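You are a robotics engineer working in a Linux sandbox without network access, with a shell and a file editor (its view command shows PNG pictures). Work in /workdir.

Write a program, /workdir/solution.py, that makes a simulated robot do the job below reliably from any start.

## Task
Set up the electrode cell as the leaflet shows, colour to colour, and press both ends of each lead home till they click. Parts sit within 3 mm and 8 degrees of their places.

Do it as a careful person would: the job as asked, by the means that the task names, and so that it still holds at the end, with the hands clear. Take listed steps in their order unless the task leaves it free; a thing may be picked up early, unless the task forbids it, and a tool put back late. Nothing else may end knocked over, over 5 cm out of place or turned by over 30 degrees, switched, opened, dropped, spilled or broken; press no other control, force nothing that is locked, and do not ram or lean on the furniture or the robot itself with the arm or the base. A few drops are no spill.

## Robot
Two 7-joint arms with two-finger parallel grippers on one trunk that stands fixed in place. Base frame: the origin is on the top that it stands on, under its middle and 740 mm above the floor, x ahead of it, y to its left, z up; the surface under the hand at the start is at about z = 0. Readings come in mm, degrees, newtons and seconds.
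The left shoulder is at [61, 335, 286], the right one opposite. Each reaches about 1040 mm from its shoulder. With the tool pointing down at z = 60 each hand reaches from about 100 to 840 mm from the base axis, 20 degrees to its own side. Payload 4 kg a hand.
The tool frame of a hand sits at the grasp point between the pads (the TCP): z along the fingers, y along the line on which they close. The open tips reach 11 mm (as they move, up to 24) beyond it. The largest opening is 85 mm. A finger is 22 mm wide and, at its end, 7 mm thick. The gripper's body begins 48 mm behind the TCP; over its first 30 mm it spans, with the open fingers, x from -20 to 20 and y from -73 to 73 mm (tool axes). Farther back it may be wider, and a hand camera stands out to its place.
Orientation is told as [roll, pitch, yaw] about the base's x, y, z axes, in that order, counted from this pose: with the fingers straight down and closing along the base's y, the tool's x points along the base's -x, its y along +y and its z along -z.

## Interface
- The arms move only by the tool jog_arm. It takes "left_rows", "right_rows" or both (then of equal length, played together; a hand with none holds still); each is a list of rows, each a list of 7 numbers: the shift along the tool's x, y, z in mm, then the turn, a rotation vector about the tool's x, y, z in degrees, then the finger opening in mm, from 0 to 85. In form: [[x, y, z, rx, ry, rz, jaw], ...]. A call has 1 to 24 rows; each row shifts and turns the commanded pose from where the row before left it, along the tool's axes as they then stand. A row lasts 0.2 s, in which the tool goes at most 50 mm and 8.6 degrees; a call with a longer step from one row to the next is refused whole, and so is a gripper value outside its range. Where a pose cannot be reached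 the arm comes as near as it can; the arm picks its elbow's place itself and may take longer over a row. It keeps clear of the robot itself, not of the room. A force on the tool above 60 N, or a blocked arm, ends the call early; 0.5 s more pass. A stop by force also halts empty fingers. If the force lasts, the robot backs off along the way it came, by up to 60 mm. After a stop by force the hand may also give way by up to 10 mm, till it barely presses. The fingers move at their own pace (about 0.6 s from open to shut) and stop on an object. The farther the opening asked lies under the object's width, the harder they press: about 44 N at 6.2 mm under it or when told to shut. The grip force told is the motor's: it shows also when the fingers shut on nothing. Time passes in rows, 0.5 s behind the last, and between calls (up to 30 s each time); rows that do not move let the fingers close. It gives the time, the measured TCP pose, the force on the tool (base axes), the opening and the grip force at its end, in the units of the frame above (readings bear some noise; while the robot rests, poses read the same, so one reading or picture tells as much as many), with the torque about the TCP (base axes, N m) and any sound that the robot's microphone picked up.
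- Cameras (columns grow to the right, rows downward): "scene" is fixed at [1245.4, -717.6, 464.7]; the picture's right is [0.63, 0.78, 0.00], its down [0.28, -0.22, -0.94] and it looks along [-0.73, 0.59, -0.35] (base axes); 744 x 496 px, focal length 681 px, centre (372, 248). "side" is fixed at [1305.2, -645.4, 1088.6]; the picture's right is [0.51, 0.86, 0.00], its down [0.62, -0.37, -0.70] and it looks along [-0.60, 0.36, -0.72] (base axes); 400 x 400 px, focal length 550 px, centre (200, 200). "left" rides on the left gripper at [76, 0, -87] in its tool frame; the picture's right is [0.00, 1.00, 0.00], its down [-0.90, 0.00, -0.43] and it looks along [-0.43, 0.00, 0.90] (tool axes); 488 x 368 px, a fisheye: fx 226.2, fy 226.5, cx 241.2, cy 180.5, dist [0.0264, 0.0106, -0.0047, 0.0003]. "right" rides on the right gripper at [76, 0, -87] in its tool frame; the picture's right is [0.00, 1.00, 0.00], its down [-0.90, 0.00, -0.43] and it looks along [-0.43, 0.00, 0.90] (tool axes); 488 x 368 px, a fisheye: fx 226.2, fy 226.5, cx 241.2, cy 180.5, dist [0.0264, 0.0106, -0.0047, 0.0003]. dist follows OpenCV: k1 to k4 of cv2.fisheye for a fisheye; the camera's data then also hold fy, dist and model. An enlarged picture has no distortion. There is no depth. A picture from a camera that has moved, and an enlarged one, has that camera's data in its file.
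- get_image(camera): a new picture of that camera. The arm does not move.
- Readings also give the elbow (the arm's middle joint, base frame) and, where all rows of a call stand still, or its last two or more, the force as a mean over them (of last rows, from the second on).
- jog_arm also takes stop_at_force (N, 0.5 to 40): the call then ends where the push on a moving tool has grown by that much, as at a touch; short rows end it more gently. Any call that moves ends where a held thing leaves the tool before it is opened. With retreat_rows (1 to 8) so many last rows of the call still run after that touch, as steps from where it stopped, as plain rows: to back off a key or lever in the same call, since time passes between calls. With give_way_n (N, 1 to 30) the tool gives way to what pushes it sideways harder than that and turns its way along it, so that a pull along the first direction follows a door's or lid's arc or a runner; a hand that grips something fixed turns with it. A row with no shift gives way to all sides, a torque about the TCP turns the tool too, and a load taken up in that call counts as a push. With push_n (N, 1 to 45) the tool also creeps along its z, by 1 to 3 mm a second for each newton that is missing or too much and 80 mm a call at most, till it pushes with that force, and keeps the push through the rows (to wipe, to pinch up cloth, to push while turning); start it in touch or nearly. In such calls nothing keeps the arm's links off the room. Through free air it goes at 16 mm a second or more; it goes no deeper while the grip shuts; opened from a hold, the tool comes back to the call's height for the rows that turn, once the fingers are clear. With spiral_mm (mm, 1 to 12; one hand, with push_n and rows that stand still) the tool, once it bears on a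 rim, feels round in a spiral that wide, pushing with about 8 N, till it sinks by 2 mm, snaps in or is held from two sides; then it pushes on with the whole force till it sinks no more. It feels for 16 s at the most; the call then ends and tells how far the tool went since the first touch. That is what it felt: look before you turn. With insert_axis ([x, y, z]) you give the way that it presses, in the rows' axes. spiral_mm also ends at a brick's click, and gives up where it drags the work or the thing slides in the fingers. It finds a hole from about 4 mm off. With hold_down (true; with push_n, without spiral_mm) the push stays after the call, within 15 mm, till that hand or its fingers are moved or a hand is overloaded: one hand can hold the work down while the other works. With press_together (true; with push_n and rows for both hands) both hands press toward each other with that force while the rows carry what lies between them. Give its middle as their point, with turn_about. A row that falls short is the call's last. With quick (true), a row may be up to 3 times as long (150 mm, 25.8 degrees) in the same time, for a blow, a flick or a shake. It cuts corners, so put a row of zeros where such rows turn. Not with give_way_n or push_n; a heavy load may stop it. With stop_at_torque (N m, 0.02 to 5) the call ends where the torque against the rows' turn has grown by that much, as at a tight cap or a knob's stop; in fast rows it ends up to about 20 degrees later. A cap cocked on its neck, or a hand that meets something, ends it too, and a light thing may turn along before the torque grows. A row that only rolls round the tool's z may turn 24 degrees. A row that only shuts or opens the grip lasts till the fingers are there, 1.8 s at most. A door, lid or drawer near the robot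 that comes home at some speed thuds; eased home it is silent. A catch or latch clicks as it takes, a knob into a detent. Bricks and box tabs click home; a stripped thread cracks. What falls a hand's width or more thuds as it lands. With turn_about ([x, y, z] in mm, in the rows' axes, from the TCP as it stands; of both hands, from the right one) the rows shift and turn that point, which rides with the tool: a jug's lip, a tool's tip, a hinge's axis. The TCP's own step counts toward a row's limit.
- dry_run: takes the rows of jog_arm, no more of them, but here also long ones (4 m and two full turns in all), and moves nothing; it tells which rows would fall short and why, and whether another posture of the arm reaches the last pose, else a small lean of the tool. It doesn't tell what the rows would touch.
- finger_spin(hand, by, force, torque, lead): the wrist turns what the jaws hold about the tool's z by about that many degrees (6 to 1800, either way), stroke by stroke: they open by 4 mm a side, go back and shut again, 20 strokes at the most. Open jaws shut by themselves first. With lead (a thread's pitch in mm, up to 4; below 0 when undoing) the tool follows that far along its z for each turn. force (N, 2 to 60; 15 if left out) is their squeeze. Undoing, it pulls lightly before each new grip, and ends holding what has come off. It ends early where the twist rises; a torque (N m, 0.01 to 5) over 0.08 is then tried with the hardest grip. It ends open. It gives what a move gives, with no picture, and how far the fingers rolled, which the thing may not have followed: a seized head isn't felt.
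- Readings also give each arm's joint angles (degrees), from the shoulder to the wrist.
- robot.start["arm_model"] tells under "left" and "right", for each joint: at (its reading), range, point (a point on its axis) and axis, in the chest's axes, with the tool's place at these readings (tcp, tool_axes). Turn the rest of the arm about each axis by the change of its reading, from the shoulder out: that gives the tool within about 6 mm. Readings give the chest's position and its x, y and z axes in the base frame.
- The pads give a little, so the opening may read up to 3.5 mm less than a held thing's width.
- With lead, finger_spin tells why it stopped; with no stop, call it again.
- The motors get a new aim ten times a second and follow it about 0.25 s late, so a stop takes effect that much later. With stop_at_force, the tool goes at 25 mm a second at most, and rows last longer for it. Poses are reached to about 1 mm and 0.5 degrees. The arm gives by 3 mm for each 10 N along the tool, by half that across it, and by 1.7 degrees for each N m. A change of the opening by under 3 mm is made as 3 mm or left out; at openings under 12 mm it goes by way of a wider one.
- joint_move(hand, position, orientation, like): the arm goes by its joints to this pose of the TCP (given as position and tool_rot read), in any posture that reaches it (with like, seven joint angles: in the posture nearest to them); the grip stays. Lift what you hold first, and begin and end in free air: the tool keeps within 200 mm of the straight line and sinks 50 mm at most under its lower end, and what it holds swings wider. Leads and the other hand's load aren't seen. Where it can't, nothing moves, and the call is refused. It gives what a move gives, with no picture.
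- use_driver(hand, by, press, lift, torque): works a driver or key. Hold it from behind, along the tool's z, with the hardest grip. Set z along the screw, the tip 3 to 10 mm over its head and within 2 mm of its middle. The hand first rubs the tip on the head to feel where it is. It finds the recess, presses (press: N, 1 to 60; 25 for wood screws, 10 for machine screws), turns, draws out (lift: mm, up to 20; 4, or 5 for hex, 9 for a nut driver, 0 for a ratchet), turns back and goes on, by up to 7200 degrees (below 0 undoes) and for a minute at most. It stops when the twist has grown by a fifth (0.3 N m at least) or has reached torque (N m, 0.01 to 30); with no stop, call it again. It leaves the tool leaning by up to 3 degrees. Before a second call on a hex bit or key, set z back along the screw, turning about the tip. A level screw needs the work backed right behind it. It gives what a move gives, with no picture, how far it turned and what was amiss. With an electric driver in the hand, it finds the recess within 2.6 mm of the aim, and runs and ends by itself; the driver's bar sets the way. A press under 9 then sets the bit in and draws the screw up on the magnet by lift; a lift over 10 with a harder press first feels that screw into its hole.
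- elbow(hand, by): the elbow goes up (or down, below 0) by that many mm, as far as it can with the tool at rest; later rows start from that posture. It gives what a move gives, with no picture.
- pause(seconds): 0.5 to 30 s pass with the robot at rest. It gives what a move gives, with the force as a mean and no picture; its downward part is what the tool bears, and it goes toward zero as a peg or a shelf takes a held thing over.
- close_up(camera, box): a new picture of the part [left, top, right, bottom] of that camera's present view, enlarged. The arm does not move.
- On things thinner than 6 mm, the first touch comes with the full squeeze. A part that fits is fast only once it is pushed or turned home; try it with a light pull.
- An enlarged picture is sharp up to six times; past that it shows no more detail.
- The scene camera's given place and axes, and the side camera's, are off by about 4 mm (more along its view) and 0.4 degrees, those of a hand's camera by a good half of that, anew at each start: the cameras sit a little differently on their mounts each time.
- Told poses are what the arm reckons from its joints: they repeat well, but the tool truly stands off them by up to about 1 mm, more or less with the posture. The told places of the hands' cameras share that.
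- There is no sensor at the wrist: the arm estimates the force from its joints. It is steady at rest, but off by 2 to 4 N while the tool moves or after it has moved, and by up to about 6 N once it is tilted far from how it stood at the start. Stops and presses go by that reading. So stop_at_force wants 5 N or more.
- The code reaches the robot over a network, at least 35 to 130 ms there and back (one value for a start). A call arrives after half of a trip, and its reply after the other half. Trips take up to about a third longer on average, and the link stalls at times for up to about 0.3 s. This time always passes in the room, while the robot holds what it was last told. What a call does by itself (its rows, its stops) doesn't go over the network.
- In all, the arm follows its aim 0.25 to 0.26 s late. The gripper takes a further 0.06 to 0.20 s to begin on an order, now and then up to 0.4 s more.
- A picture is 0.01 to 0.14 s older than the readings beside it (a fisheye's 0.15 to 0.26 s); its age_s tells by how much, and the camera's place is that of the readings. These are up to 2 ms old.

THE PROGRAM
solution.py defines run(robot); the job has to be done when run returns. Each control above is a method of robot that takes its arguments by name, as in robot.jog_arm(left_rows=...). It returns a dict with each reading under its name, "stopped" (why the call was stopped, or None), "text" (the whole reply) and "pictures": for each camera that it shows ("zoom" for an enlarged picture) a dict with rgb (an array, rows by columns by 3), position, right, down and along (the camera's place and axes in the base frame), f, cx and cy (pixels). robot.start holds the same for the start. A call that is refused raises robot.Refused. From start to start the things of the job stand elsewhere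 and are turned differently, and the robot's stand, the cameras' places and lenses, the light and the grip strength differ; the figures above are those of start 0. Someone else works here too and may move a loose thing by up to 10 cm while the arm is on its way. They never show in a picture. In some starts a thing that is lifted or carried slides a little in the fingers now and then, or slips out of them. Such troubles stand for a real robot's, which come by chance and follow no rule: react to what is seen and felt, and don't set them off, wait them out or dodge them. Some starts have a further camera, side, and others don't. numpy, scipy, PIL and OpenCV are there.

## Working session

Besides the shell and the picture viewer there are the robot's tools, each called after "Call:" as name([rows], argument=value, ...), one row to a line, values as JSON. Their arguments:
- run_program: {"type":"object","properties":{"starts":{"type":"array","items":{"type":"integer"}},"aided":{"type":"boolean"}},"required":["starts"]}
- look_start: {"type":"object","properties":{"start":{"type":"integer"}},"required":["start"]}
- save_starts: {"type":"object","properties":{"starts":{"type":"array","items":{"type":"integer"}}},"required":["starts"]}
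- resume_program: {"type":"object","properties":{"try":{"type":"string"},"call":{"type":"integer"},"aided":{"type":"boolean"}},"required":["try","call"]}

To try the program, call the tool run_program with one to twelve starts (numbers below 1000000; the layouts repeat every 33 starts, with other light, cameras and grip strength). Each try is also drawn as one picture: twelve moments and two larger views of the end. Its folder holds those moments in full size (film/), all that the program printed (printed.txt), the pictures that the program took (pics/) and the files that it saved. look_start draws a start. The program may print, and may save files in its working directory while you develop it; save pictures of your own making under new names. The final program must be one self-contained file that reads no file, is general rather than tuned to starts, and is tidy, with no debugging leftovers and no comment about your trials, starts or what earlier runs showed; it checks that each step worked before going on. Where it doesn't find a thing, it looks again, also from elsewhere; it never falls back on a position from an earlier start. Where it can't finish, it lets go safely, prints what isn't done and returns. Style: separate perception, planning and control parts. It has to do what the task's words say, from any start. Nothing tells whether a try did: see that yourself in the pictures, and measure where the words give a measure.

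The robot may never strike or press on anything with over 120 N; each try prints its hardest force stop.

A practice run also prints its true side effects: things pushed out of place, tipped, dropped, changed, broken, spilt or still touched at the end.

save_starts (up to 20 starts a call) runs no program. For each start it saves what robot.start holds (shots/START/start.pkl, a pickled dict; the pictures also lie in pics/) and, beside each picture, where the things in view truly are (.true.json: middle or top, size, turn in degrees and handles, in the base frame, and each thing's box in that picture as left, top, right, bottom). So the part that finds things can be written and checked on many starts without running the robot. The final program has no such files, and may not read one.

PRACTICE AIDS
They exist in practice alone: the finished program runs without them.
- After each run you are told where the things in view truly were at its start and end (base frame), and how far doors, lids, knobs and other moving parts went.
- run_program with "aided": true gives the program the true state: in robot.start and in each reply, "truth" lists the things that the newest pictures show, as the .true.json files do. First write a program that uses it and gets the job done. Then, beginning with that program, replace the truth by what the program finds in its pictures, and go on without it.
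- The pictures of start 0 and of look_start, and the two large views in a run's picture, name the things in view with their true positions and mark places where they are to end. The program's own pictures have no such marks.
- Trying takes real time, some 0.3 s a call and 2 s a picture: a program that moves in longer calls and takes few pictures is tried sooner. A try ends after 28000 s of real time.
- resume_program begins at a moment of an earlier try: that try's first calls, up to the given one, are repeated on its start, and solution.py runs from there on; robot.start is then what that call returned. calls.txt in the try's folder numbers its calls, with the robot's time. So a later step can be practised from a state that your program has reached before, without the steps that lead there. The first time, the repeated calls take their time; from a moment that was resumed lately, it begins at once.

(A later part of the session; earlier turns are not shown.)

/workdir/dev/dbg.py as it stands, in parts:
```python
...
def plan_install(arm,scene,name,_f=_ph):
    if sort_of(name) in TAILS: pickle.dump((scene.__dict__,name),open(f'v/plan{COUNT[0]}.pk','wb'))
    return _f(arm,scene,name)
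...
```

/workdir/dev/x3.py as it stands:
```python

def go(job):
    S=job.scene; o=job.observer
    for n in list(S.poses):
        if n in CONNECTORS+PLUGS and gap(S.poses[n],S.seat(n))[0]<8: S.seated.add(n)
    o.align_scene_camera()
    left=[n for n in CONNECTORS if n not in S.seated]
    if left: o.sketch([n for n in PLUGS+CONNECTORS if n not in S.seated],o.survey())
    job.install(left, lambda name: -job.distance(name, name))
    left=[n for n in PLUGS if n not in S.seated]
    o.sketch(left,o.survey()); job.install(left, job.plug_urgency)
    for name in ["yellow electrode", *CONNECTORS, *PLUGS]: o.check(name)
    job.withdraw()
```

```bash
cd /workdir; cat src/h_worker.py src/i_job.py
```

```text
class Helper:
    """The other hand. It waits out of the way, and holds the potentiostat while a plug is pushed in."""

    def __init__(self, hand, working_hand, scene):
        self.hand, self.working_hand, self.scene = hand, working_hand, scene

    def world(self, without=()):
        self.scene.other_arm = self.working_hand.solids()
        return self.scene.obstacles(without)

    def park(self):
        hand, world = self.hand, self.world()
        tools = pose([300, -270 * self.scene.open_side, 500], DOWN @ turn(Z, np.arange(0, 360, 30.0)))
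        postures, cost = hand.arm.best_postures(tools[:, None], world)
        cost += squeeze(world.room(tools, hand_spheres(85)) - 20) + abs(postures - hand.joints).max(-1)
        try:
            any(hand.travel(world, [tools[i]], postures[i], self.scene.cruise()) for i in cheapest(cost)[:4])
        finally:
            self.scene.other_arm = hand.solids()

    @contextmanager
    def holding(self, advance):
        """Bear down on the potentiostat, clear of the working hand as that goes on by the advance."""
        hand, scene = self.hand, self.scene
        try:
            hand.grip(0)
            room = self.world(["potentiostat"])
            room.solids += placed(pose(advance), scene.other_arm)
            places = carry(scene.poses["potentiostat"], block([30, 70, 110], [15, 40], [84]))
            for tool, posture in plan_touch(hand.arm, room, places):
                if hand.travel(self.world(), [backed(tool, 30), tool], posture, scene.cruise()):
                    if not hand.feel(backed(tool, -6), 2.5):
                        hand.hold_down(25)
                    break
            yield
        finally:
            hand.go(backed(hand.aim, 40), 15)
            self.park()


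class Worker:
    """Takes parts and puts them where they belong."""

    def __init__(self, hand, helper, scene, observer):
        self.hand, self.helper, self.scene, self.observer = hand, helper, scene, observer
        self.held = None                # the part's pose in the tool frame
        self.source = None              # the tool pose and the posture at which it was taken

    def travel(self, stations, posture):
        if not self.hand.travel(self.scene.obstacles(), stations, posture, self.scene.cruise()):
            raise Trouble("the hand finds no way")

    @contextmanager
    def gripping(self, tool, gape):
        """Come the last of the way to a pose with open fingers; should the grip go wrong, open and back out."""
        hand = self.hand
        try:
            hand.feel(hand.line_up(tool, axis(tool, 2), (36, 20)))
            if gap(hand.pose, tool)[0] > 2.5:
                raise Trouble("something is under the fingers")
            yield
        except Trouble:
            self.scene.misses.append(tool)
            if hand.jaw < gape:
                hand.feel(tool)
                hand.grip(gape)
            hand.go(backed(tool, HOVER), 10)
            raise

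    def lift(self, height):
        """Go straight up, unless what is held is caught on something."""
        top = shifted(self.hand.aim, height * Z)
        if not any(self.hand.feel(top, 5, 12) for _ in range(2)):
            raise Trouble("the load is caught")

    def take(self, name, plan):
        """Grip a part and lift it clear."""
        hand, scene, how = self.hand, self.scene, HANDLING[sort_of(name)]
        expected = scene.poses[name]
        tool = expected @ plan.grasp
        hand.grip(plan.gape)
        self.travel([backed(tool, HOVER), tool], plan.pick_posture)
        if not self.observer.refine(name):
            scene.misses.append(tool)
            raise Trouble(f"the {name} isn't where it was")
        tool = shifted(tool, (origin(scene.poses[name]) - origin(expected)) * [1, 1, 0])
        with self.gripping(tool, plan.gape):
            hand.grip(how.hold)
            if not how.width - 3.5 < hand.opening < how.width + 1.5 + plan.gape - how.gape:
                raise Trouble(f"the fingers don't hold the {name}")
            held = centred(name, invert(hand.pose) @ scene.poses[name])
            self.lift(how.lift + 10)
        self.held, self.source, hand.load = held, (tool, plan.pick_posture), load_spheres(name, held)
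        del scene.poses[name]
        scene.unrack(name)
        self.check_grip(name)

    def holds(self, name):
        """Whether the part is in the fingers; if it has slipped out, it is taken to lie below them."""
        how = HANDLING[sort_of(name)]
        if self.held is not None and self.hand.opening < (how.width + how.hold) / 2 - 0.5:
            self.scene.lose(name, origin(self.hand.pose @ self.held))
            self.held = self.hand.load = None
        return self.held is not None

    def check_grip(self, name):
        if not self.holds(name):
            raise Trouble(f"the {name} has slipped out")

    def let_go(self, name, opening):
        hand = self.hand
        self.scene.poses[name] = hand.pose @ self.held
        hand.grip(opening)
        self.held = hand.load = None
        if name == "magnet":
            hand.rest()
            hand.grip(12)
        hand.go(backed(hand.aim, 20), 7)
        hand.go(backed(hand.aim, 30))

    def put_down(self, name, tool, posture):
        """Carry the held part to a free spot, where the tool has this pose, and leave it there."""
        hand, lift = self.hand, HANDLING[sort_of(name)].lift
        self.travel([shifted(tool, (lift + 10) * Z), tool], posture)
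        self.check_grip(name)
        with suppress(Trouble):                           # a part that has swung in the fingers touches early
            hand.feel(shifted(hand.line_up(tool, -Z, (lift + 4, lift)), -1.5 * Z), 2)
        hand.ease(-Z)
        self.let_go(name, hand.opening + 12)

    def put_back(self, name):
        """Leave the part where it was taken from; if there is no way there, below the hand."""
        with suppress(Trouble):
            if self.holds(name):
                self.put_down(name, *self.source)
        if self.holds(name):
            self.hand.feel(shifted(self.hand.aim, (self.source[0][2, 3] - self.hand.aim[2, 3]) * Z), 5)
            self.let_go(name, self.hand.opening + 12)

    def fetch(self, name, plan):
        self.take(name, plan)
        self.put_down(name, plan.goal @ invert(self.held), plan.place_posture)

    def hoist(self, name, plan):
        """Lift an end of a lead by its cable, and lay it out elsewhere."""
        hand, scene = self.hand, self.scene
        hand.grip(CORD_GAPE)
        self.travel([backed(plan.tool, HOVER), plan.tool], plan.pick_posture)
        with self.gripping(plan.tool, CORD_GAPE):
            hand.grip(0)
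            self.lift(50)
        try:
            self.travel([hand.arm.raised(hand.aim, plan.hang + 50)], hand.joints)
            hand.load = np.array([[*(hand.aim[2, :3] * -depth + 20 * Z), 15] for depth in np.arange(15, plan.hang - 15, 20)])
            self.travel([plan.touchdown, plan.release], plan.place_posture)
            hand.rest(1.5)
            hand.feel(plan.release, 5, 10)
        finally:
            scene.lose(name, origin(hand.pose) + origin(plan.touchdown - plan.release) * 0.7)
            hand.load = None
            hand.grip(30)
            hand.go(backed(hand.aim, 50), 15)

    def present(self, name, plan):
        """Carry the held part to just before its seat. Gives the tool pose at which it is in there, and the way in."""
        how = HANDLING[sort_of(name)]
        for _ in range(3):
            tool, way = plan.goal @ invert(self.held), -axis(plan.goal, 2)
            self.travel([shifted(tool, -(how.entry + STANDOFF) * way), tool], plan.place_posture)
            self.check_grip(name)
            before, self.held = self.held, self.observer.in_hand(name, self.held)
            self.hand.load = load_spheres(name, self.held)
            if np.less(gap(before, self.held), (4, 6)).all():
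                return plan.goal @ invert(self.held), way
            plan = plan_seat(self.hand.arm, self.scene, name, invert(self.held), self.hand.joints)
            if plan.cost == np.inf:
                break
        raise Trouble(f"the {name} has moved in the fingers")

    def steadied(self, name, advance):
        return self.helper.holding(advance) if sort_of(name) == "plug" else nullcontext()

    def insert(self, name, plan):
        """Carry the held part to its seat, put it in and let go. Tells whether it clicked."""
        hand, how = self.hand, HANDLING[sort_of(name)]
        tool, way = self.present(name, plan)
        start, clicks = hand.aim, hand.link.clicks
        with self.steadied(name, origin(tool - start)):
            try:
                tool = shifted(tool, self.observer.misaim(name, self.held))
                (self.mate if how.catch else self.push_in)(name, tool, way)
            except Trouble:
                hand.go(start, 5)
                raise
            self.let_go(name, how.leave)
        return hand.link.clicks > clicks

    def push_in(self, name, tool, way):
        """Take the tool along the way to the pose at which the held part is in its seat."""
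        hand, how = self.hand, HANDLING[sort_of(name)]
        home = hand.line_up(tool, way, (how.entry + 9, how.entry + 3))
        if name == "magnet":
            hand.feel(home, 2)
        else:
            hand.feel(shifted(home, 4 * way), 2)
            if origin(tool - hand.pose) @ way > 2:
                hand.seek(way)
            hand.ease(way)
        if origin(tool - hand.pose) @ way > 2.5:
            raise Trouble(f"the {name} doesn't go in")

    def mate(self, name, tool, way):
        """Find the seat of the held end by light touches round where it is expected, and push it home."""
        hand, how, clicks = self.hand, HANDLING[sort_of(name)], self.hand.link.clicks
        for touch in range(8):
            goal = shifted(tool, frame(way, X + Z) @ heading(137.5 * touch) * 1.15 * np.sqrt(touch))
            hand.go(shifted(goal, -(how.entry + 13) * way), 5)
            hand.go(shifted(hand.line_up(goal, way, (how.entry + 8, how.entry + 3)), -(how.entry + 1) * way))
            idle = hand.force
            hand.press(goal, way, idle, 8)
            self.check_grip(name)
            if origin(goal - hand.pose) @ way < (how.entry + how.catch) / 2 - 1.5 or hand.link.clicks > clicks:
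                if hand.link.clicks == clicks:
                    hand.press(goal, way, idle, 30)
                hand.rest()
                return hand.ease(way)
            hand.go(shifted(hand.aim, -10 * way), 5)
        raise Trouble(f"the {name} doesn't go in")

    def press_home(self, name):
        """Press on an end that is in its seat; tells whether it clicked, or is as far in as it goes."""
        hand, way, clicks = self.hand, -axis(self.scene.seat(name), 2), self.hand.link.clicks
        gape, hold = (18, 7) if sort_of(name) == "plug" else (0, 0)
        hand.grip(gape)
        for tool, posture in plan_press(hand.arm, self.scene, name):
            start = shifted(tool, -5 * way)
            if hand.travel(self.scene.obstacles(), [backed(start, HOVER), start], posture, self.scene.cruise()):
                with self.steadied(name, origin(tool - hand.pose)):
                    with self.gripping(start, gape):
                        hand.grip(hold)
                    firm = hand.press(shifted(tool, 6 * way), way, hand.force, 32)
                    hand.rest()
                    hand.go(shifted(hand.pose, -4 * way), 5)
                    hand.grip(gape)
                    hand.go(backed(hand.aim, HOVER), 10)
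                return firm or hand.link.clicks > clicks
        return False

    def nudge_magnet(self):
        """Drag the magnet toward the middle of the glass."""
        hand = self.hand
        (start, end), posture = plan_nudge(hand.arm, self.scene)
        hand.grip(STRADDLE)
        self.travel([backed(start, HOVER), start], posture)
        hand.feel(shifted(hand.line_up(start, -Z, (52, 46)), -4 * Z), 2)
        if abs(hand.pose[2, 3] - start[2, 3]) < 3:
            for _ in range(4):
                rest = origin(end - hand.pose) * [1, 1, 0]
                if norm(rest) > 0.5:
                    hand.go(shifted(hand.aim, rest), 2)
        hand.go(shifted(hand.aim, 8 * Z), 4)
        hand.go(backed(start, HOVER), 15)


# ======================================================================================
# The job
# ======================================================================================

class Job:
    ATTEMPTS = 6

    def __init__(self, robot):
        link = Link(robot)
        open_side = np.sign(robot.start["pictures"]["scene"]["position"][1])
        self.hand, other_hand = (Hand(link, name) for name in ("left", "right")[::int(open_side)])
        self.scene = Scene(open_side)
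        self.observer = Observer(self.hand, self.scene)
        self.helper = Helper(other_hand, self.hand, self.scene)
        self.worker = Worker(self.hand, self.helper, self.scene, self.observer)

    def prepare(self):
        """Take the other arm out of the way and get to know the table."""
        scene, observer = self.scene, self.observer
        for hand in (self.helper.hand, self.hand):
            hand.go(hand.arm.raised(hand.aim, 380))
        self.helper.park()
        tiles = observer.survey()
        scene.note("leaflet", find_leaflet(tiles, scene.open_side)[0])
        observer.sketch(["potentiostat", "holder", "lid", "glass", "magnet", *PLUGS, *CONNECTORS], tiles)
        observer.locate("potentiostat")
        observer.calibrate()
        observer.locate("potentiostat")
        observer.align_scene_camera()
        observer.locate("holder")

    def pick(self, name):
        """Take a part so that it can be put in; one that lies awkwardly is first moved to a better spot."""
        scene, arm = self.scene, self.hand.arm
        for detours in (3, 2, 1, 0):
            if name not in [f"{colour} electrode" for colour in scene.racked]:
                self.observer.locate(name)
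            plan = Plan() if name in scene.doubtful and detours else plan_install(arm, scene, name)
            fetch = plan_fetch(arm, scene, name) if plan.cost > 7 and detours else Plan()
            least = min(plan.cost, fetch.cost + 2)
            hoist = plan_hoist(arm, scene, name) if least > 12 and detours and sort_of(name) in TAILS else Hoist()
            if hoist.cost + 3 < least:
                self.worker.hoist(name, hoist)
            elif least < plan.cost:
                self.worker.fetch(name, fetch)
            else:
                break
        if plan.cost == np.inf:
            raise Trouble(f"the hand can't get at the {name}")
        self.worker.take(name, plan)
        return plan

    def put_in(self, name, plan):
        """Put the held part in; tells whether it clicked."""
        with suppress(Trouble):
            return self.worker.insert(name, plan)
        self.worker.check_grip(name)
        return self.worker.insert(name, plan)

    def centre_magnet(self):
        for _ in range(8):
            if gap(self.scene.poses["magnet"], self.scene.seat("magnet"))[0] < 1.9:
                return
            self.worker.nudge_magnet()
            if not self.observer.check("magnet"):
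                break
        raise Trouble("the magnet doesn't get to the middle of the glass")

    def attempt(self, name, again):
        """One try at bringing a part to its seat. After a failed one, things may be elsewhere: even in their seats."""
        scene, observer, sort, clicked = self.scene, self.observer, sort_of(name), False
        if sort == "plug":
            observer.find_sockets()
        elif again and name == "glass":
            observer.locate("potentiostat")
        elif again and sort == "electrode" and scene.racked:
            observer.locate("holder")
        if not (again and observer.check(name)):
            clicked = self.put_in(name, self.pick(name))
            if not observer.check(name):
                raise Trouble(f"the {name} isn't in its seat")
        if sort in TAILS and not clicked and not (self.worker.press_home(name) and observer.check(name)):
            raise Trouble(f"the {name} doesn't click")
        if name == "magnet":
            self.centre_magnet()
        scene.seated.add(name)

    def install(self, names, urgency=lambda name: 0, failures=0):
        """Bring parts to their seats, the most urgent first, trying again after each trouble."""
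        failures = dict.fromkeys(names, failures)
        while failures:
            name = min(failures, key=lambda one: (failures[one] // 2, -urgency(one)))
            try:
                self.attempt(name, failures[name] > 0)
                del failures[name]
            except Trouble:
                self.worker.put_back(name)
                failures[name] += 1
                if failures[name] == self.ATTEMPTS:
                    raise

    def distance(self, name, other):
        """How far a part lies, seen from above, from the seat of another."""
        known = name in self.scene.poses
        return norm(origin(self.scene.poses[name] - self.scene.seat(other))[:2]) if known else np.inf

    def plug_urgency(self, name):
        """First come plugs that another would cover; else the cables lie best if the nearest to the cell is first."""
        return -min(70, *(self.distance(name, other) for other in PLUGS if other != name)) - SOCKETS[colour_of(name)] / 100

    def do(self):
        scene = self.scene
        self.prepare()
        for name in SEATS:
            if sort_of(name) not in TAILS:
                self.install([name])
        self.install(CONNECTORS, lambda name: -self.distance(name, name))     # a far lead is dragged across the near ones
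        self.observer.sketch(PLUGS, self.observer.survey())
        self.install(PLUGS, self.plug_urgency)
        for name in ["yellow electrode", *CONNECTORS, *PLUGS]:
            if not self.observer.check(name):
                scene.seated.remove(name)
                self.install([name], failures=1)

    def withdraw(self):
        """Take both hands well clear."""
        with suppress(Trouble):
            self.observer.stand_over(np.array([350, 200 * self.scene.open_side, 0.0]), 520, (90, 75, 60), spare=340)


def run(robot):
    job = Job(robot)
    try:
        job.do()
    except Trouble as trouble:
        print(f"Given up, as {trouble}. Not done:", ", ".join(name for name in SEATS if name not in job.scene.seated))
    job.withdraw()
```

```bash
cd /workdir; sed -i "s/pickle.dump((scene.__dict__,name)/pickle.dump(({k:v for k,v in scene.__dict__.items() if k!='kinds'},name)/" dev/dbg.py; python dev/res.py 025_12 462 dev/x3.py; cat dev/hi.sh dev/lo.sh dev/ed.py; cat dev/ov.py
```

```text
#!/bin/bash
# hi.sh run-number start [grep pattern]
r=$(ls -d /workdir/runs/*$1_start$2); grep '^>' $r/log.txt | grep -E "${3:-.}" | cut -c2-${W:-210}
#!/bin/bash
# lo.sh run start first last
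r=$(ls -d /workdir/runs/*$1_start$2); awk -v a=$3 -v b=$4 '{if(match($0,/#[0-9]+/)){n=substr($0,RSTART+1,RLENGTH-1)+0} if(n>=a&&n<=b)print}' $r/log.txt | sed -e "s/'stop_at_force'/saf/; s/the force on the tool changed by as much as was asked; the.*backed//; s/jog_a //; s/stopped in row/STOP/" | cut -c1-${W:-230}
def sub(f,a,b,n=1):
    f='/workdir/'+f; s=open(f).read(); assert s.count(a)>=1,(f,a); assert n==0 or s.count(a)==n,(f,a,s.count(a)); open(f,'w').write(s.replace(a,b))
def between(f,a,b,new):
    f='/workdir/'+f; s=open(f).read(); i=s.index(a); j=s.index(b,i+1) if b else len(s); open(f,'w').write(s[:i]+new+s[j:])
# ov.py cols scale run:tag,tag ... : pictures with the believed models drawn in
exec(open('/workdir/dev/l.py').read())
def overlay(f,draw=True):
    v=loadv(f); d=raw(f); im=v.rgb.copy(); P=dict(d['poses']); nm=v.name.split('-',1)[1].replace('-',' ') if '-' in v.name else ''
    if d.get('held') is not None and draw:
        miss=[n for n in SEATS if n not in P and n not in d['seated']]
        n=nm if nm in miss else miss[0] if miss else None
        if n: show(v,KINDS[n].model,d['tool']@d['held'],im,(255,0,255),60)
    for n,T in P.items():
        if draw and n!='leaflet' and v.shows(carry(T,KINDS[n].model[0][0])).any(): show(v,KINDS[n].model,T,im,(0,255,255),60 if KINDS[n].size<50 else 200)
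    return cv2.resize(im,None,fx=480/max(im.shape),fy=480/max(im.shape),interpolation=cv2.INTER_AREA),f.split('start')[1].split('/')[0]+' '+v.name
def files(specs):
    F=[]
    for a in specs:
        r,tags=a.split(':'); r=r.replace('_','_start')
        for t in tags.split(','): F+=sorted(glob.glob(f'/workdir/runs/*{r}/v/v*{t}*.pkl'))
    return F
if __name__=='__main__':
    R=[overlay(f,not os.environ.get('RAW')) for f in files(sys.argv[3:])]
    tile([r[0] for r in R],int(sys.argv[1]),float(sys.argv[2]),names=[r[1] for r in R])
```

Call:
resume_program(try="025_start12", call=462, aided=true)

```text
start 12: the program ran to its end; ended at 1742 s after 643 calls; force stops 0; side effects: none; picture: runs/029_start12/film.png
truly, at the start (base frame, mm): glass cell middle [194.0, -335.0, 30.0], turned -162.0 degrees; stirring magnet middle [673.0, -262.0, 6.0], turned 145.0 degrees; cell lid middle [368.0, -252.0, 11.0], turned -138.0 degrees; green electrode middle [286.0, -105.0, 51.0], turned -20.0 degrees; red electrode middle [211.0, -78.0, 51.0], turned -20.0 degrees; blue electrode middle [324.0, -119.0, 51.0], turned -20.0 degrees; yellow gas tube middle [249.0, -91.0, 52.0], turned -20.0 degrees; green connector middle [598.0, -283.0, 8.0], turned 94.0 degrees; green plug middle [817.0, -333.0, 6.0], turned -95.0 degrees; red connector middle [517.0, -275.0, 7.0], turned 57.0 degrees; red plug middle [849.0, -195.0, 6.0], turned -160.0 degrees; blue connector middle [733.0, -298.0, 8.0], turned 34.0 degrees; blue plug middle [702.0, -14.0, 6.0], turned 111.0 degrees; leaflet middle [485.0, 191.0, 133.0], turned -6.0 degrees; potentiostat middle [530.0, -118.0, 56.0], turned 0.0 degrees; electrode holder middle [268.0, -98.0, 27.0],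 turned -20.0 degrees
truly, at the end (base frame, mm): glass cell middle [456.0, -118.0, 65.0], turned 150.0 degrees; stirring magnet middle [455.0, -119.0, 45.0], turned 159.0 degrees; cell lid middle [456.0, -107.0, 98.0], turned 2.0 degrees; green electrode middle [443.0, -133.0, 106.0], turned -14.0 degrees; red electrode middle [469.0, -132.0, 106.0], turned -154.0 degrees; blue electrode middle [469.0, -105.0, 106.0], turned -30.0 degrees; yellow gas tube middle [442.0, -106.0, 107.0], turned -72.0 degrees; green connector middle [441.0, -131.0, 148.0], turned 144.0 degrees; green plug middle [558.0, -189.0, 48.0], turned 84.0 degrees; red connector middle [467.0, -135.0, 148.0], turned -155.0 degrees; red plug middle [600.0, -190.0, 48.0], turned 179.0 degrees; blue connector middle [466.0, -104.0, 148.0], turned -165.0 degrees; blue plug middle [691.0, -131.0, 6.0], turned 166.0 degrees; potentiostat middle [530.0, -118.0, 56.0], turned 0.0 degrees; blue lead middle [552.0, -170.0, 64.0]; red lead middle [544.0, -131.0, 111.0]
EXC Trouble('something is under the fingers')
```

```bash
cd /workdir; W=200 dev/hi.sh 029 12 | grep -v share | cut -c1-200
```

```text
#465 align_scene_camera   
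#477 survey  = [4] 
 sketch blue plug [ 692.8 -132.9    6. ]z[-0.15, -0.99, -0.02]y99.9 true#477 [691, -128, 6] y168 t90
 sketch green plug [ 521.4 -246.1    6. ]z[0.12, -0.99, 0.0]y-104.2 true#477 [521, -242, 8] y-40 t77
 sketch red plug [ 851.9 -196.6    5.9]z[0.92, -0.38, 0.01]y-35.5 true#477 [847, -195, 6] y75 t90
 sketch red connector [ 514.3 -275.7   10.5]z[0.06, 0.01, 1.0]y-0.0 true#477 [517, -273, 7] y71 t90
      ends ['red connector'] {'red connector'} [83, 164, 75]
 #487 inspect_end red connector = True [ 516.4 -276.9    7.2]z[0.95, -0.3, 0.05]y64.4 d[ 2.1 -1.2 -3.3] true#487 [517, -273, 7] y71 t90 
 #487 plan_fetch red connector = Plan(9.3 tilt 90 G[-18.8   6.6  -8.5] to [ 580.9 -358.2    7.5]z[0.67, -0.74, 0.0]y42.2) 
   #492 refine red connector = True [ 516.3 -276.4    7.2]z[0.95, -0.31, 0.05]y64.1 d[-0.1  0.5 -0. ] true#492 [517, -273, 7] y71 t90 
  #496 take red connector TROUBLE something is under the fingers true#496 [518, -271, 7] y71 t90
 #496 fetch red connector TROUBLE something is under the fingers true#496 [518, -271, 7] y71 t90
#496 attempt red connector TROUBLE something is under the fingers true#496 [518, -271, 7] y71 t90
 #505 check red connector = False [ 516.3 -276.4    7.2]z[0.95, -0.31, 0.05]y64.1  true#505 [518, -271, 7] y71 t90 
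      ends ['red connector']  [88, 197, 80]
 #514 inspect_end red connector = True [ 516.7 -274.8    7.5]z[0.95, -0.3, 0.07]y72.2 d[0.4 1.6 0.3] true#514 [518, -271, 7] y71 t90 
 #514 plan_install red connector = Plan(10.1 tilt -75 G[-0.5 21.  -4.9] to [ 469.3 -133.5  147. ]z[0.01, -0.02, 1.0]y-145.0) 
 #514 plan_fetch red connector = Plan(4.1 tilt -75 G[ 3.7 23.9 -6. ] to [ 520.9 -358.5    7.5]z[0.67, -0.74, 0.0]y42.3) 
   #519 refine red connector = True [ 516.6 -274.8    7.5]z[0.95, -0.3, 0.07]y72.6 d[-0.1  0.   0. ] true#519 [518, -271, 7] y71 t90 
  #524 take red connector  
   #532 let_go red connector  [ 522.  -357.9    7.8]z[0.68, -0.74, 0.0]y42.6  true#532 [526, -358, 8] y66 t90 
  #532 put_down red connector  
 #532 fetch red connector  
      ends ['red connector']  [0, 111, 83]
 #541 inspect_end red connector = True [ 524.9 -361.9    6.8]z[0.91, -0.42, -0.02]y64.7 d[ 2.9 -4.1 -1.1] true#541 [526, -358, 8] y66 t90 
 #541 plan_install red connector = Plan(5.2 tilt 75 G[ 5.1 20.3 -4.9] to [ 469.3 -133.5  147. ]z[0.01, -0.02, 1.0]y-135.0) 
  #545 refine red connector = True [ 524.9 -361.7    6.7]z[0.91, -0.42, -0.02]y65.2 d[-0.1  0.2 -0. ] true#545 [526, -358, 8] y66 t90 
 #550 take red connector  
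  #554 in_hand red connector = [ 8.9 -0.2 18. ]z[0.96, 0.0, -0.26]y-93.7 
  #557 misaim red connector = [ 0.1 -0.1 -0.1] 
     press [-0.2 -0.7 -0. ] 10.7:0 9.5:0 8.6:3 8.5:7 8.3:10
     press [ 0.4  0.2 -0. ] 10.6:0 9.0:0 8.5:5 8.5:8
     press [ 0.4 -0.3 -0. ] 10.4:0 8.7:-1 7.4:2 6.2:2 4.6:4 4.0:6 2.8:8
     press [0.4 0.5 0. ] 2.8:8 0.3:6 -1.3:9!
  #591 let_go red connector  [ 470.  -131.5  145.7]z[0.01, -0.01, 1.0]y-134.7  true#591 [467, -133, 148] y-152 t1 
 #591 insert red connector = True 
 #594 check red connector = True [ 470.  -133.3  146.9]z[0.01, -0.03, 1.0]y-134.7 d[-0.  -1.8  1.2] true#594 [467, -133, 148] y-152 t1 
#594 attempt red connector  cpu4
#606 survey  = [4] 
 sketch blue plug [ 691.1 -131.7    6. ]z[-0.16, -0.99, 0.0]y-98.5 true#606 [691, -128, 6] y168 t90
 sketch green plug [ 603.6 -209.7    6.1]z[0.37, -0.93, 0.02]y-47.5 true#606 [603, -206, 6] y-160 t90
 sketch red plug [ 648.8 -249.1    6.1]z[-0.15, -0.99, -0.0]y169.1 true#606 [649, -244, 6] y168 t90
 #609 find_sockets   
      ends ['green plug']  [213, 205, 213]
 #618 inspect_end green plug = True [ 603.8 -208.8    5.1]z[0.37, -0.92, 0.09]y24.7 d[ 0.1  0.9 -1. ] true#618 [603, -206, 6] y-160 t90 
 #618 plan_install green plug = Plan(17.0 tilt 75 G[10.  18.9  8.7] to [ 557.8 -193.7   47.9]z[0.0, -1.0, -0.0]y0.1) 
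 #618 plan_fetch green plug = Plan(13.9 tilt 75 G[10.  18.9  8.7] to [ 580.1 -314.4    6. ]z[0.38, -0.93, 0.0]y22.0) 
 #618 plan_hoist green plug = Hoist(5.5 at [ 540.8 -244.9   30.9] hang 165 to [ 400.2 -359.8  189.5]) 
 #632 hoist green plug  
      ends []  [253, 186, 156]
 #644 inspect_end green plug = False 
      ends []  [173, 215, 212]
 #654 inspect_end green plug = False 
 #666 survey  = [4] 
      ends ['green plug']  [254, 229, 172]
 #675 inspect_end green plug = True [ 603.7 -208.9    5.6]z[0.32, -0.95, -0.03]y18.0  true#675 [603, -206, 6] y-161 t90 
 #675 plan_install green plug = Plan(18.0 tilt -90 G[ 7.1 20.   9. ] to [ 557.8 -193.7   47.9]z[0.0, -1.0, -0.0]y0.1) 
 #675 plan_fetch green plug = Plan(13.9 tilt 90 G[ 7.1 20.   9. ] to [ 580.1 -314.4    6. ]z[0.32, -0.95, 0.0]y18.7) 
 #675 plan_hoist green plug = Hoist(6.7 at [ 586.1 -257.8   23. ] hang 111 to [ 580.2 -359.4  135.5]) 
 #689 hoist green plug  
      ends ['green plug']  [65, 101, 120]
 #702 inspect_end green plug = True [ 567.7 -318.6    5.9]z[-0.75, -0.67, 0.02]y131.2  true#702 [570, -316, 6] y131 t90 
 #702 plan_install green plug = Plan(4.4 tilt -90 G[ 10.9 -17.4   9. ] to [ 557.8 -193.7   47.9]z[0.0, -1.0, -0.0]y-179.9) 
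  #706 refine green plug = True [ 567.9 -318.4    5.9]z[-0.75, -0.66, 0.02]y130.7 d[0.2 0.3 0. ] true#706 [570, -316, 6] y131 t90 
 #711 take green plug  
  #714 in_hand green plug = [ 7.7 -0.2 20.5]z[-1.0, 0.0, -0.0]y-89.9 
  #719 hold_down   
  #722 misaim green plug = [-0.1  0.1  0.3] 
     press [-0.2 -0.   0.2] 14.8:0 13.3:-0 12.3:3 10.6:3 9.3:5 8.6:6 5.8:5 5.4:7 5.0:9
     press [-0.2 -0.  -0.7] 5.0:9 4.3:11 3.9:12 3.6:14 3.2:15 -1.0:13!
  #744 let_go green plug  [ 557.6 -193.    47.4]z[0.0, -1.0, -0.0]y-179.9  true#744 [558, -189, 48] y100 t91 
  #747 park   
 #747 insert green plug = True 
 #750 check green plug = True [ 558.2 -193.7   48.1]z[0.0, -1.0, -0.0]y0.2 d[ 0.5 -0.7  0.7] true#750 [558, -189, 48] y100 t91 
#750 attempt green plug  cpu12
 #753 find_sockets   
      ends ['red plug']  [168, 65, 145]
 #762 inspect_end red plug = True [ 652.4 -251.5    6.7]z[0.39, -0.92, 0.02]y23.6 d[ 3.6 -2.5  0.6] true#762 [651, -248, 6] y-157 t90 
 #762 plan_install red plug = Plan(6.5 tilt 90 G[ 6.8 19.4  9. ] to [ 599.9 -193.5   47.9]z[0.0, -1.0, -0.0]y0.1) 
  #767 refine red plug = True [ 652.4 -251.2    6.7]z[0.4, -0.92, 0.02]y23.9 d[-0.1  0.3  0. ] true#767 [651, -248, 6] y-157 t90 
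 #772 take red plug  
  #775 in_hand red plug = [-9.2  0.3 21.1]z[1.0, -0.0, -0.0]y-90.2 
  #779 hold_down   
  #782 misaim red plug = [-0.4  0.2  0.2] 
     press [ 0.  -0.   0.5] 14.9:0 12.9:-2 11.6:0 10.3:2 9.6:4 8.5:5 6.0:4 5.5:6 5.0:8
     press [-0.1 -0.   0.5] 5.0:8 4.5:11 4.1:12 3.6:14 -0.7:11!
  #803 let_go red plug  [ 599.6 -192.9   48.4]z[-0.0, -1.0, 0.0]y-0.2  true#803 [600, -190, 48] y179 t90 
  #805 park   
 #805 insert red plug = True 
 #808 check red plug = True [ 599.5 -193.3   48.4]z[0.0, -1.0, -0.0]y0.1 d[-0.1 -0.4  0. ] true#808 [600, -190, 48] y179 t90 
#808 attempt red plug  
 #811 find_sockets   
      ends ['blue plug']  [151, 0, 28]
 #820 inspect_end blue plug = True [ 690.4 -134.7    6.5]z[-0.23, -0.97, 0.06]y-5.9 d[-0.8 -3.   0.6] true#820 [691, -131, 6] y166 t90 
 #820 plan_install blue plug = Plan(inf) 
 #820 plan_fetch blue plug = Plan(inf) 
 #820 plan_hoist blue plug = Hoist(6.0 at [ 636.1 -216.2   83.4] hang 176 to [ 580.4 -359.5  200. ]) 
 #834 hoist blue plug  
      ends ['blue plug']  [259, 75, 162]
      ends ['blue plug']  [150, 0, 46]
 #855 inspect_end blue plug = True [ 690.5 -134.6    5.6]z[-0.22, -0.98, -0.0]y-12.7  true#855 [691, -131, 6] y166 t90 
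 #855 plan_install blue plug = Plan(inf) 
 #855 plan_fetch blue plug = Plan(inf) 
 #855 plan_hoist blue plug = Hoist(7.1 at [ 629.6 -212.8   80.4] hang 185 to [ 580.4 -359.5  209.3]) 
 #869 hoist blue plug  
 #884 survey  = [4] 
      ends ['blue plug']  [147, 0, 56]
 #893 inspect_end blue plug = True [ 690.5 -134.6    5.7]z[-0.22, -0.97, 0.0]y-12.8  true#893 [691, -131, 6] y166 t90 
 #893 plan_install blue plug = Plan(inf) 
 #893 plan_fetch blue plug = Plan(inf) 
 #893 plan_hoist blue plug = Hoist(7.1 at [ 629.  -212.5   80.4] hang 179 to [ 580.4 -359.5  203.8]) 
 #907 hoist blue plug  
      ends []  [172, 236, 281]
 #923 inspect_end blue plug = False 
      ends []  [225, 255, 383]
 #936 inspect_end blue plug = False 
      ends []  [214, 183, 216]
 #945 inspect_end blue plug = False 
 #957 survey  = [4] 
      ends ['blue plug']  [43, 0, 10]
 #966 inspect_end blue plug = True [ 690.5 -134.7    5.2]z[-0.22, -0.97, -0.0]y-13.0  true#966 [691, -131, 6] y166 t90 
 #966 plan_install blue plug = Plan(inf) 
#966 attempt blue plug TROUBLE the hand can't get at the blue plug true#966 [691, -131, 6] y166 t90
 #970 find_sockets   
 #979 check blue plug = False [ 690.5 -134.7    5.2]z[-0.22, -0.97, -0.0]y-13.0  true#979 [691, -131, 6] y166 t90 
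      ends ['blue plug']  [41, 0, 0]
 #988 inspect_end blue plug = True [ 690.4 -134.6    5.3]z[-0.23, -0.97, 0.02]y-12.4 d[-0.1  0.1  0.1] true#988 [691, -131, 6] y166 t90 
 #988 plan_install blue plug = Plan(inf) 
 #988 plan_fetch blue plug = Plan(inf) 
 #988 plan_hoist blue plug = Hoist(20.9 at [ 697.4 -122.7   24.5] hang 161 to [ 640.3 -359.2  185.4]) 
 #994 hoist blue plug TROUBLE something is under the fingers true#994 [691, -131, 6] y166 t90
#994 attempt blue plug TROUBLE something is under the fingers true#994 [691, -131, 6] y166 t90
 #997 find_sockets   
 #1006 check blue plug = False [ 690.4 -134.6    5.3]z[-0.23, -0.97, 0.02]y-12.4  true#1006 [691, -131, 6] y166 t90 
      ends ['blue plug']  [44, 0, 0]
 #1015 inspect_end blue plug = True [ 690.3 -134.5    5.4]z[-0.22, -0.97, 0.0]y-13.0 d[-0.1  0.1  0.1] true#1015 [691, -131, 6] y166 t90 
 #1015 plan_install blue plug = Plan(inf) 
 #1015 plan_fetch blue plug = Plan(inf) 
 #1015 plan_hoist blue plug = Hoist(24.2 at [ 696.7 -123.2   23. ] hang 167 to [ 640.5 -359.2  191.5]) 
 #1022 hoist blue plug TROUBLE something is under the fingers true#1022 [691, -131, 6] y166 t90
#1022 attempt blue plug TROUBLE something is under the fingers true#1022 [691, -131, 6] y166 t90
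 #1026 find_sockets   
 #1035 check blue plug = False [ 690.3 -134.5    5.4]z[-0.22, -0.97, 0.0]y-13.0  true#1035 [691, -131, 6] y166 t90 
      ends ['blue plug']  [118, 0, 60]
 #1044 inspect_end blue plug = True [ 690.  -134.8    6. ]z[-0.23, -0.97, 0.02]y-12.5 d[-0.2 -0.3  0.6] true#1044 [691, -131, 6] y166 t90 
 #1044 plan_install blue plug = Plan(inf) 
 #1044 plan_fetch blue plug = Plan(inf) 
 #1044 plan_hoist blue plug = Hoist(28.1 at [ 696.9 -121.6   23. ] hang 170 to [ 640.4 -359.2  194.4]) 
 #1050 hoist blue plug TROUBLE something is under the fingers true#1050 [691, -131, 6] y166 t90
#1050 attempt blue plug TROUBLE something is under the fingers true#1050 [691, -131, 6] y166 t90
 #1053 find_sockets   
 #1062 check blue plug = False [ 690.  -134.8    6. ]z[-0.23, -0.97, 0.02]y-12.5  true#1062 [691, -131, 6] y166 t90 
      ends ['blue plug']  [112, 0, 15]
 #1071 inspect_end blue plug = True [ 690.1 -134.3    6. ]z[-0.23, -0.97, 0.04]y-12.8 d[ 0.1  0.5 -0.1] true#1071 [691, -131, 6] y166 t90 
 #1071 plan_install blue plug = Plan(inf) 
 #1071 plan_fetch blue plug = Plan(inf) 
 #1071 plan_hoist blue plug = Hoist(26.3 at [ 696.2 -131.4   26.6] hang 163 to [ 640.3 -359.   187.6]) 
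 #1077 hoist blue plug TROUBLE something is under the fingers true#1077 [691, -131, 6] y166 t90
#1077 attempt blue plug TROUBLE something is under the fingers true#1077 [691, -131, 6] y166 t90
 #1080 find_sockets   
 #1089 check blue plug = False [ 690.1 -134.3    6. ]z[-0.23, -0.97, 0.04]y-12.8  true#1089 [691, -131, 6] y166 t90 
      ends ['blue plug']  [45, 0, 0]
 #1098 inspect_end blue plug = True [ 690.  -134.4    5.3]z[-0.22, -0.98, -0.0]y-12.8 d[-0.1 -0.2 -0.6] true#1098 [691, -131, 6] y166 t90 
 #1098 plan_install blue plug = Plan(inf) 
 #1098 plan_fetch blue plug = Plan(inf) 
 #1098 plan_hoist blue plug = Hoist(29.7 at [ 696.8 -122.8   23. ] hang 161 to [ 640.3 -359.   185.4]) 
 #1105 hoist blue plug TROUBLE something is under the fingers true#1105 [691, -131, 6] y166 t90
#1105 attempt blue plug TROUBLE something is under the fingers true#1105 [691, -131, 6] y166 t90
 EXC ures[name] > 0)
 end cpu 54 clock 1742.2
```

View /workdir/runs/029_start12/film.png

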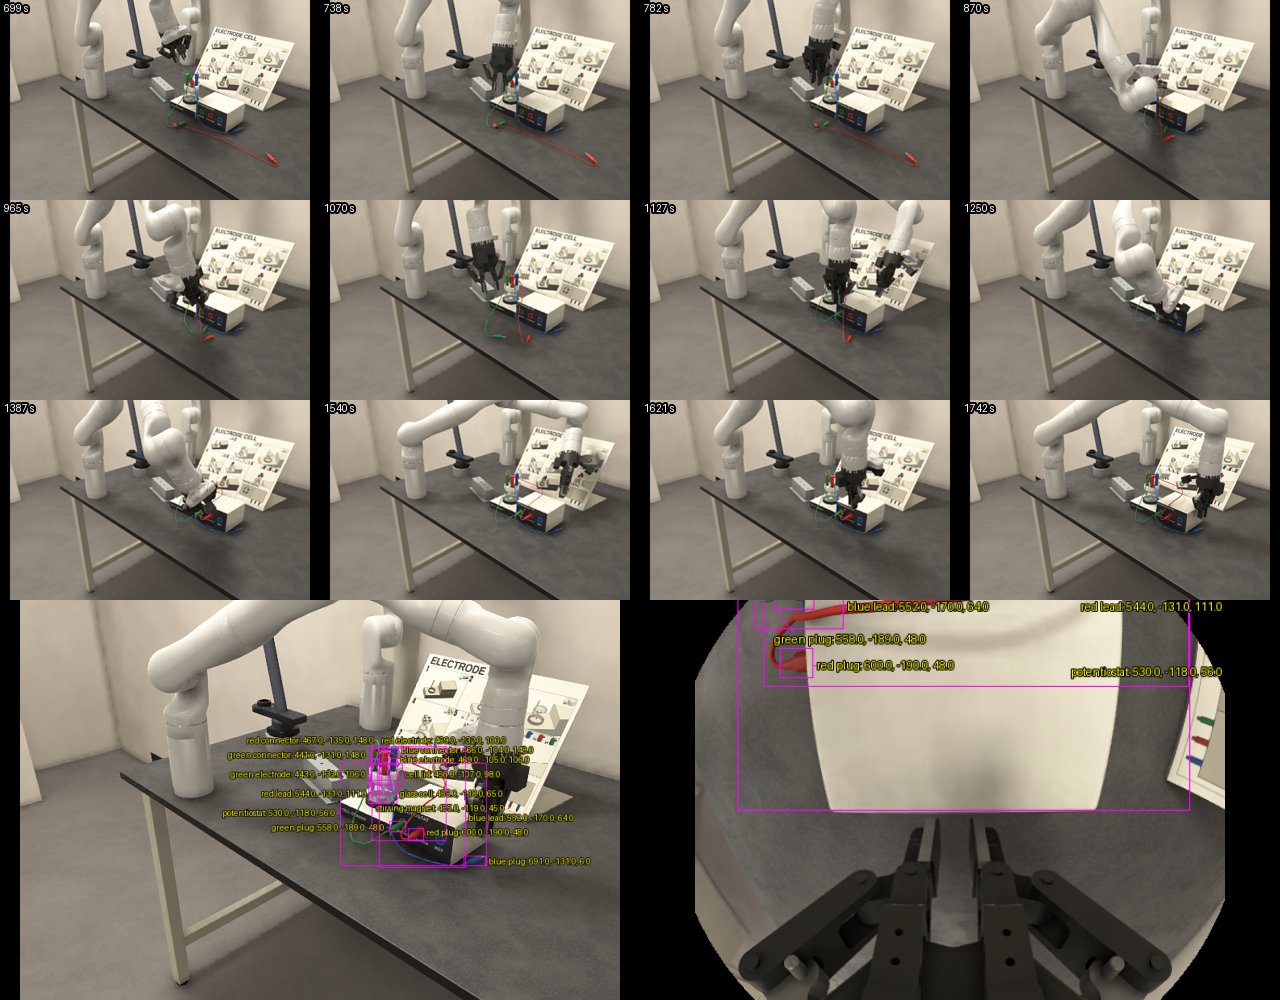

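```bash
cd /workdir; cat dev/l.py; cat dev/t15.py; ls runs/029_start12/v | sed -n 1,200p | tr '\n' ' ' | cut -c1-3000; RAW=1 python dev/ov.py 3 1 029_12:081,082,061
```

```text
exec(open('/workdir/dev/lib.py').read().split("if __name__")[0])
np.set_printoptions(precision=2,suppress=True,linewidth=200)
RUNS=[f'019_start{i}' for i in(0,2,3,7,9,11,12,14)]+[f'018_start{i}' for i in(1,10,17)]
exec(open('/workdir/dev/l.py').read())
st=pickle.load(open('/workdir/shots/12/start.pkl','rb')); arm=Arm(st['arm_model']['right'],pose(st['chest position'],np.array(st['chest axes']).T))
for d,n in pickle.load(open('/tmp/sc.pk','rb')):
    S=Scene(-1); S.__dict__.update(d); t=time.time()
    p=plan_install(arm,S,n); t1=time.time(); f=plan_fetch(arm,S,n); t2=time.time(); h=plan_hoist(arm,S,n); t3=time.time()
    print(n,f'{p.cost:.1f} {f.cost:.1f} {h.cost:.1f} times {t1-t:.1f} {t2-t1:.1f} {t3-t2:.1f}',*([origin(h.tool),axis(h.tool,2),h.hang,origin(h.touchdown),origin(h.release)] if h.cost<np.inf else []))
plan1015.pk plan1044.pk plan1071.pk plan1098.pk plan514.pk plan541.pk plan618.pk plan675.pk plan702.pk plan762.pk plan820.pk plan855.pk plan893.pk plan966.pk plan988.pk start.pk v0465_faralign_scene_camera-.pkl v0468_survey-.pkl v0471_survey-.pkl v0474_survey-.pkl v0477_survey-.pkl v0480_inspect_end-red-connector.pkl v0483_inspect_end-red-connector.pkl v0487_inspect_end-red-connector.pkl v0492_refine-red-connector.pkl v0499_check-red-connector.pkl v0502_check-red-connector.pkl v0505_check-red-connector.pkl v0508_inspect_end-red-connector.pkl v0511_inspect_end-red-connector.pkl v0514_inspect_end-red-connector.pkl v0519_refine-red-connector.pkl v0535_inspect_end-red-connector.pkl v0538_inspect_end-red-connector.pkl v0541_inspect_end-red-connector.pkl v0545_refine-red-connector.pkl v0554_in_hand-red-connector.pkl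 v0556_misaim-red-connector.pkl v0557_farmisaim-red-connector.pkl v0594_check-red-connector.pkl v0597_survey-.pkl v0600_survey-.pkl v0603_survey-.pkl v0606_survey-.pkl v0609_find_sockets-.pkl v0612_inspect_end-green-plug.pkl v0615_inspect_end-green-plug.pkl v0618_inspect_end-green-plug.pkl v0635_attempt-green-plug.pkl v0638_inspect_end-green-plug.pkl v0641_inspect_end-green-plug.pkl v0644_inspect_end-green-plug.pkl v0647_inspect_end-green-plug.pkl v0650_inspect_end-green-plug.pkl v0654_inspect_end-green-plug.pkl v0657_survey-.pkl v0660_survey-.pkl v0663_survey-.pkl v0666_survey-.pkl v0669_inspect_end-green-plug.pkl v0672_inspect_end-green-plug.pkl v0675_inspect_end-green-plug.pkl v0692_attempt-green-plug.pkl v0695_inspect_end-green-plug.pkl v0698_inspect_end-green-plug.pkl v0702_inspect_end-green-plug.pkl v0706_refine-green-plug.pkl v0714_in_hand-green-plug.pkl v0721_misaim-green-plug.pkl v0722_farmisaim-green-plug.pkl v0750_check-green-plug.pkl v0753_find_sockets-.pkl v0756_inspect_end-red-plug.pkl v0759_inspect_end-red-plug.pkl v0762_inspect_end-red-plug.pkl v0767_refine-red-plug.pkl v0775_in_hand-red-plug.pkl v0781_misaim-red-plug.pkl v0782_farmisaim-red-plug.pkl v0808_check-red-plug.pkl v0811_find_sockets-.pkl v0814_inspect_end-blue-plug.pkl v0817_inspect_end-blue-plug.pkl v0820_inspect_end-blue-plug.pkl v0837_attempt-blue-plug.pkl v0840_inspect_end-blue-plug.pkl v0843_inspect_end-blue-plug.pkl v0846_inspect_end-blue-plug.pkl v0849_inspect_end-blue-plug.pkl v0852_inspect_end-blue-plug.pkl v0855_inspect_end-blue-plug.pkl v0872_attempt-blue-plug.pkl v0875_survey-.pkl v0878_survey-.pkl v0881_survey-.pkl v0884_survey-.pkl v0887_inspect_end-blue-plug.pkl v0890_inspect_end-blue-plug.pkl v0893_inspect_end-blue-plug.pkl v0910_attempt-blue-plug.pkl v0913_inspect_end-blue-plug.pkl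 v0916_inspect_end-blue-plug.pkl v0923_inspect_end-blue-plug.pkl v0926_inspect_end-blue-plug.pkl v0933_inspect_end-blue-plug.pkl v0936_inspect_end-blue-plug.pkl v0939_inspect_end-blue-plug.pkl v0942_inspect_end-blue-plug.pkl v0945_inspect_end-blue-plug.pkl v0948_survey-.pkl v0951_survey-.pkl v0954_survey-.pkl v0957_survey-.pkl v0960_inspect_end-blue-plug.pkl v0963_inspect
```

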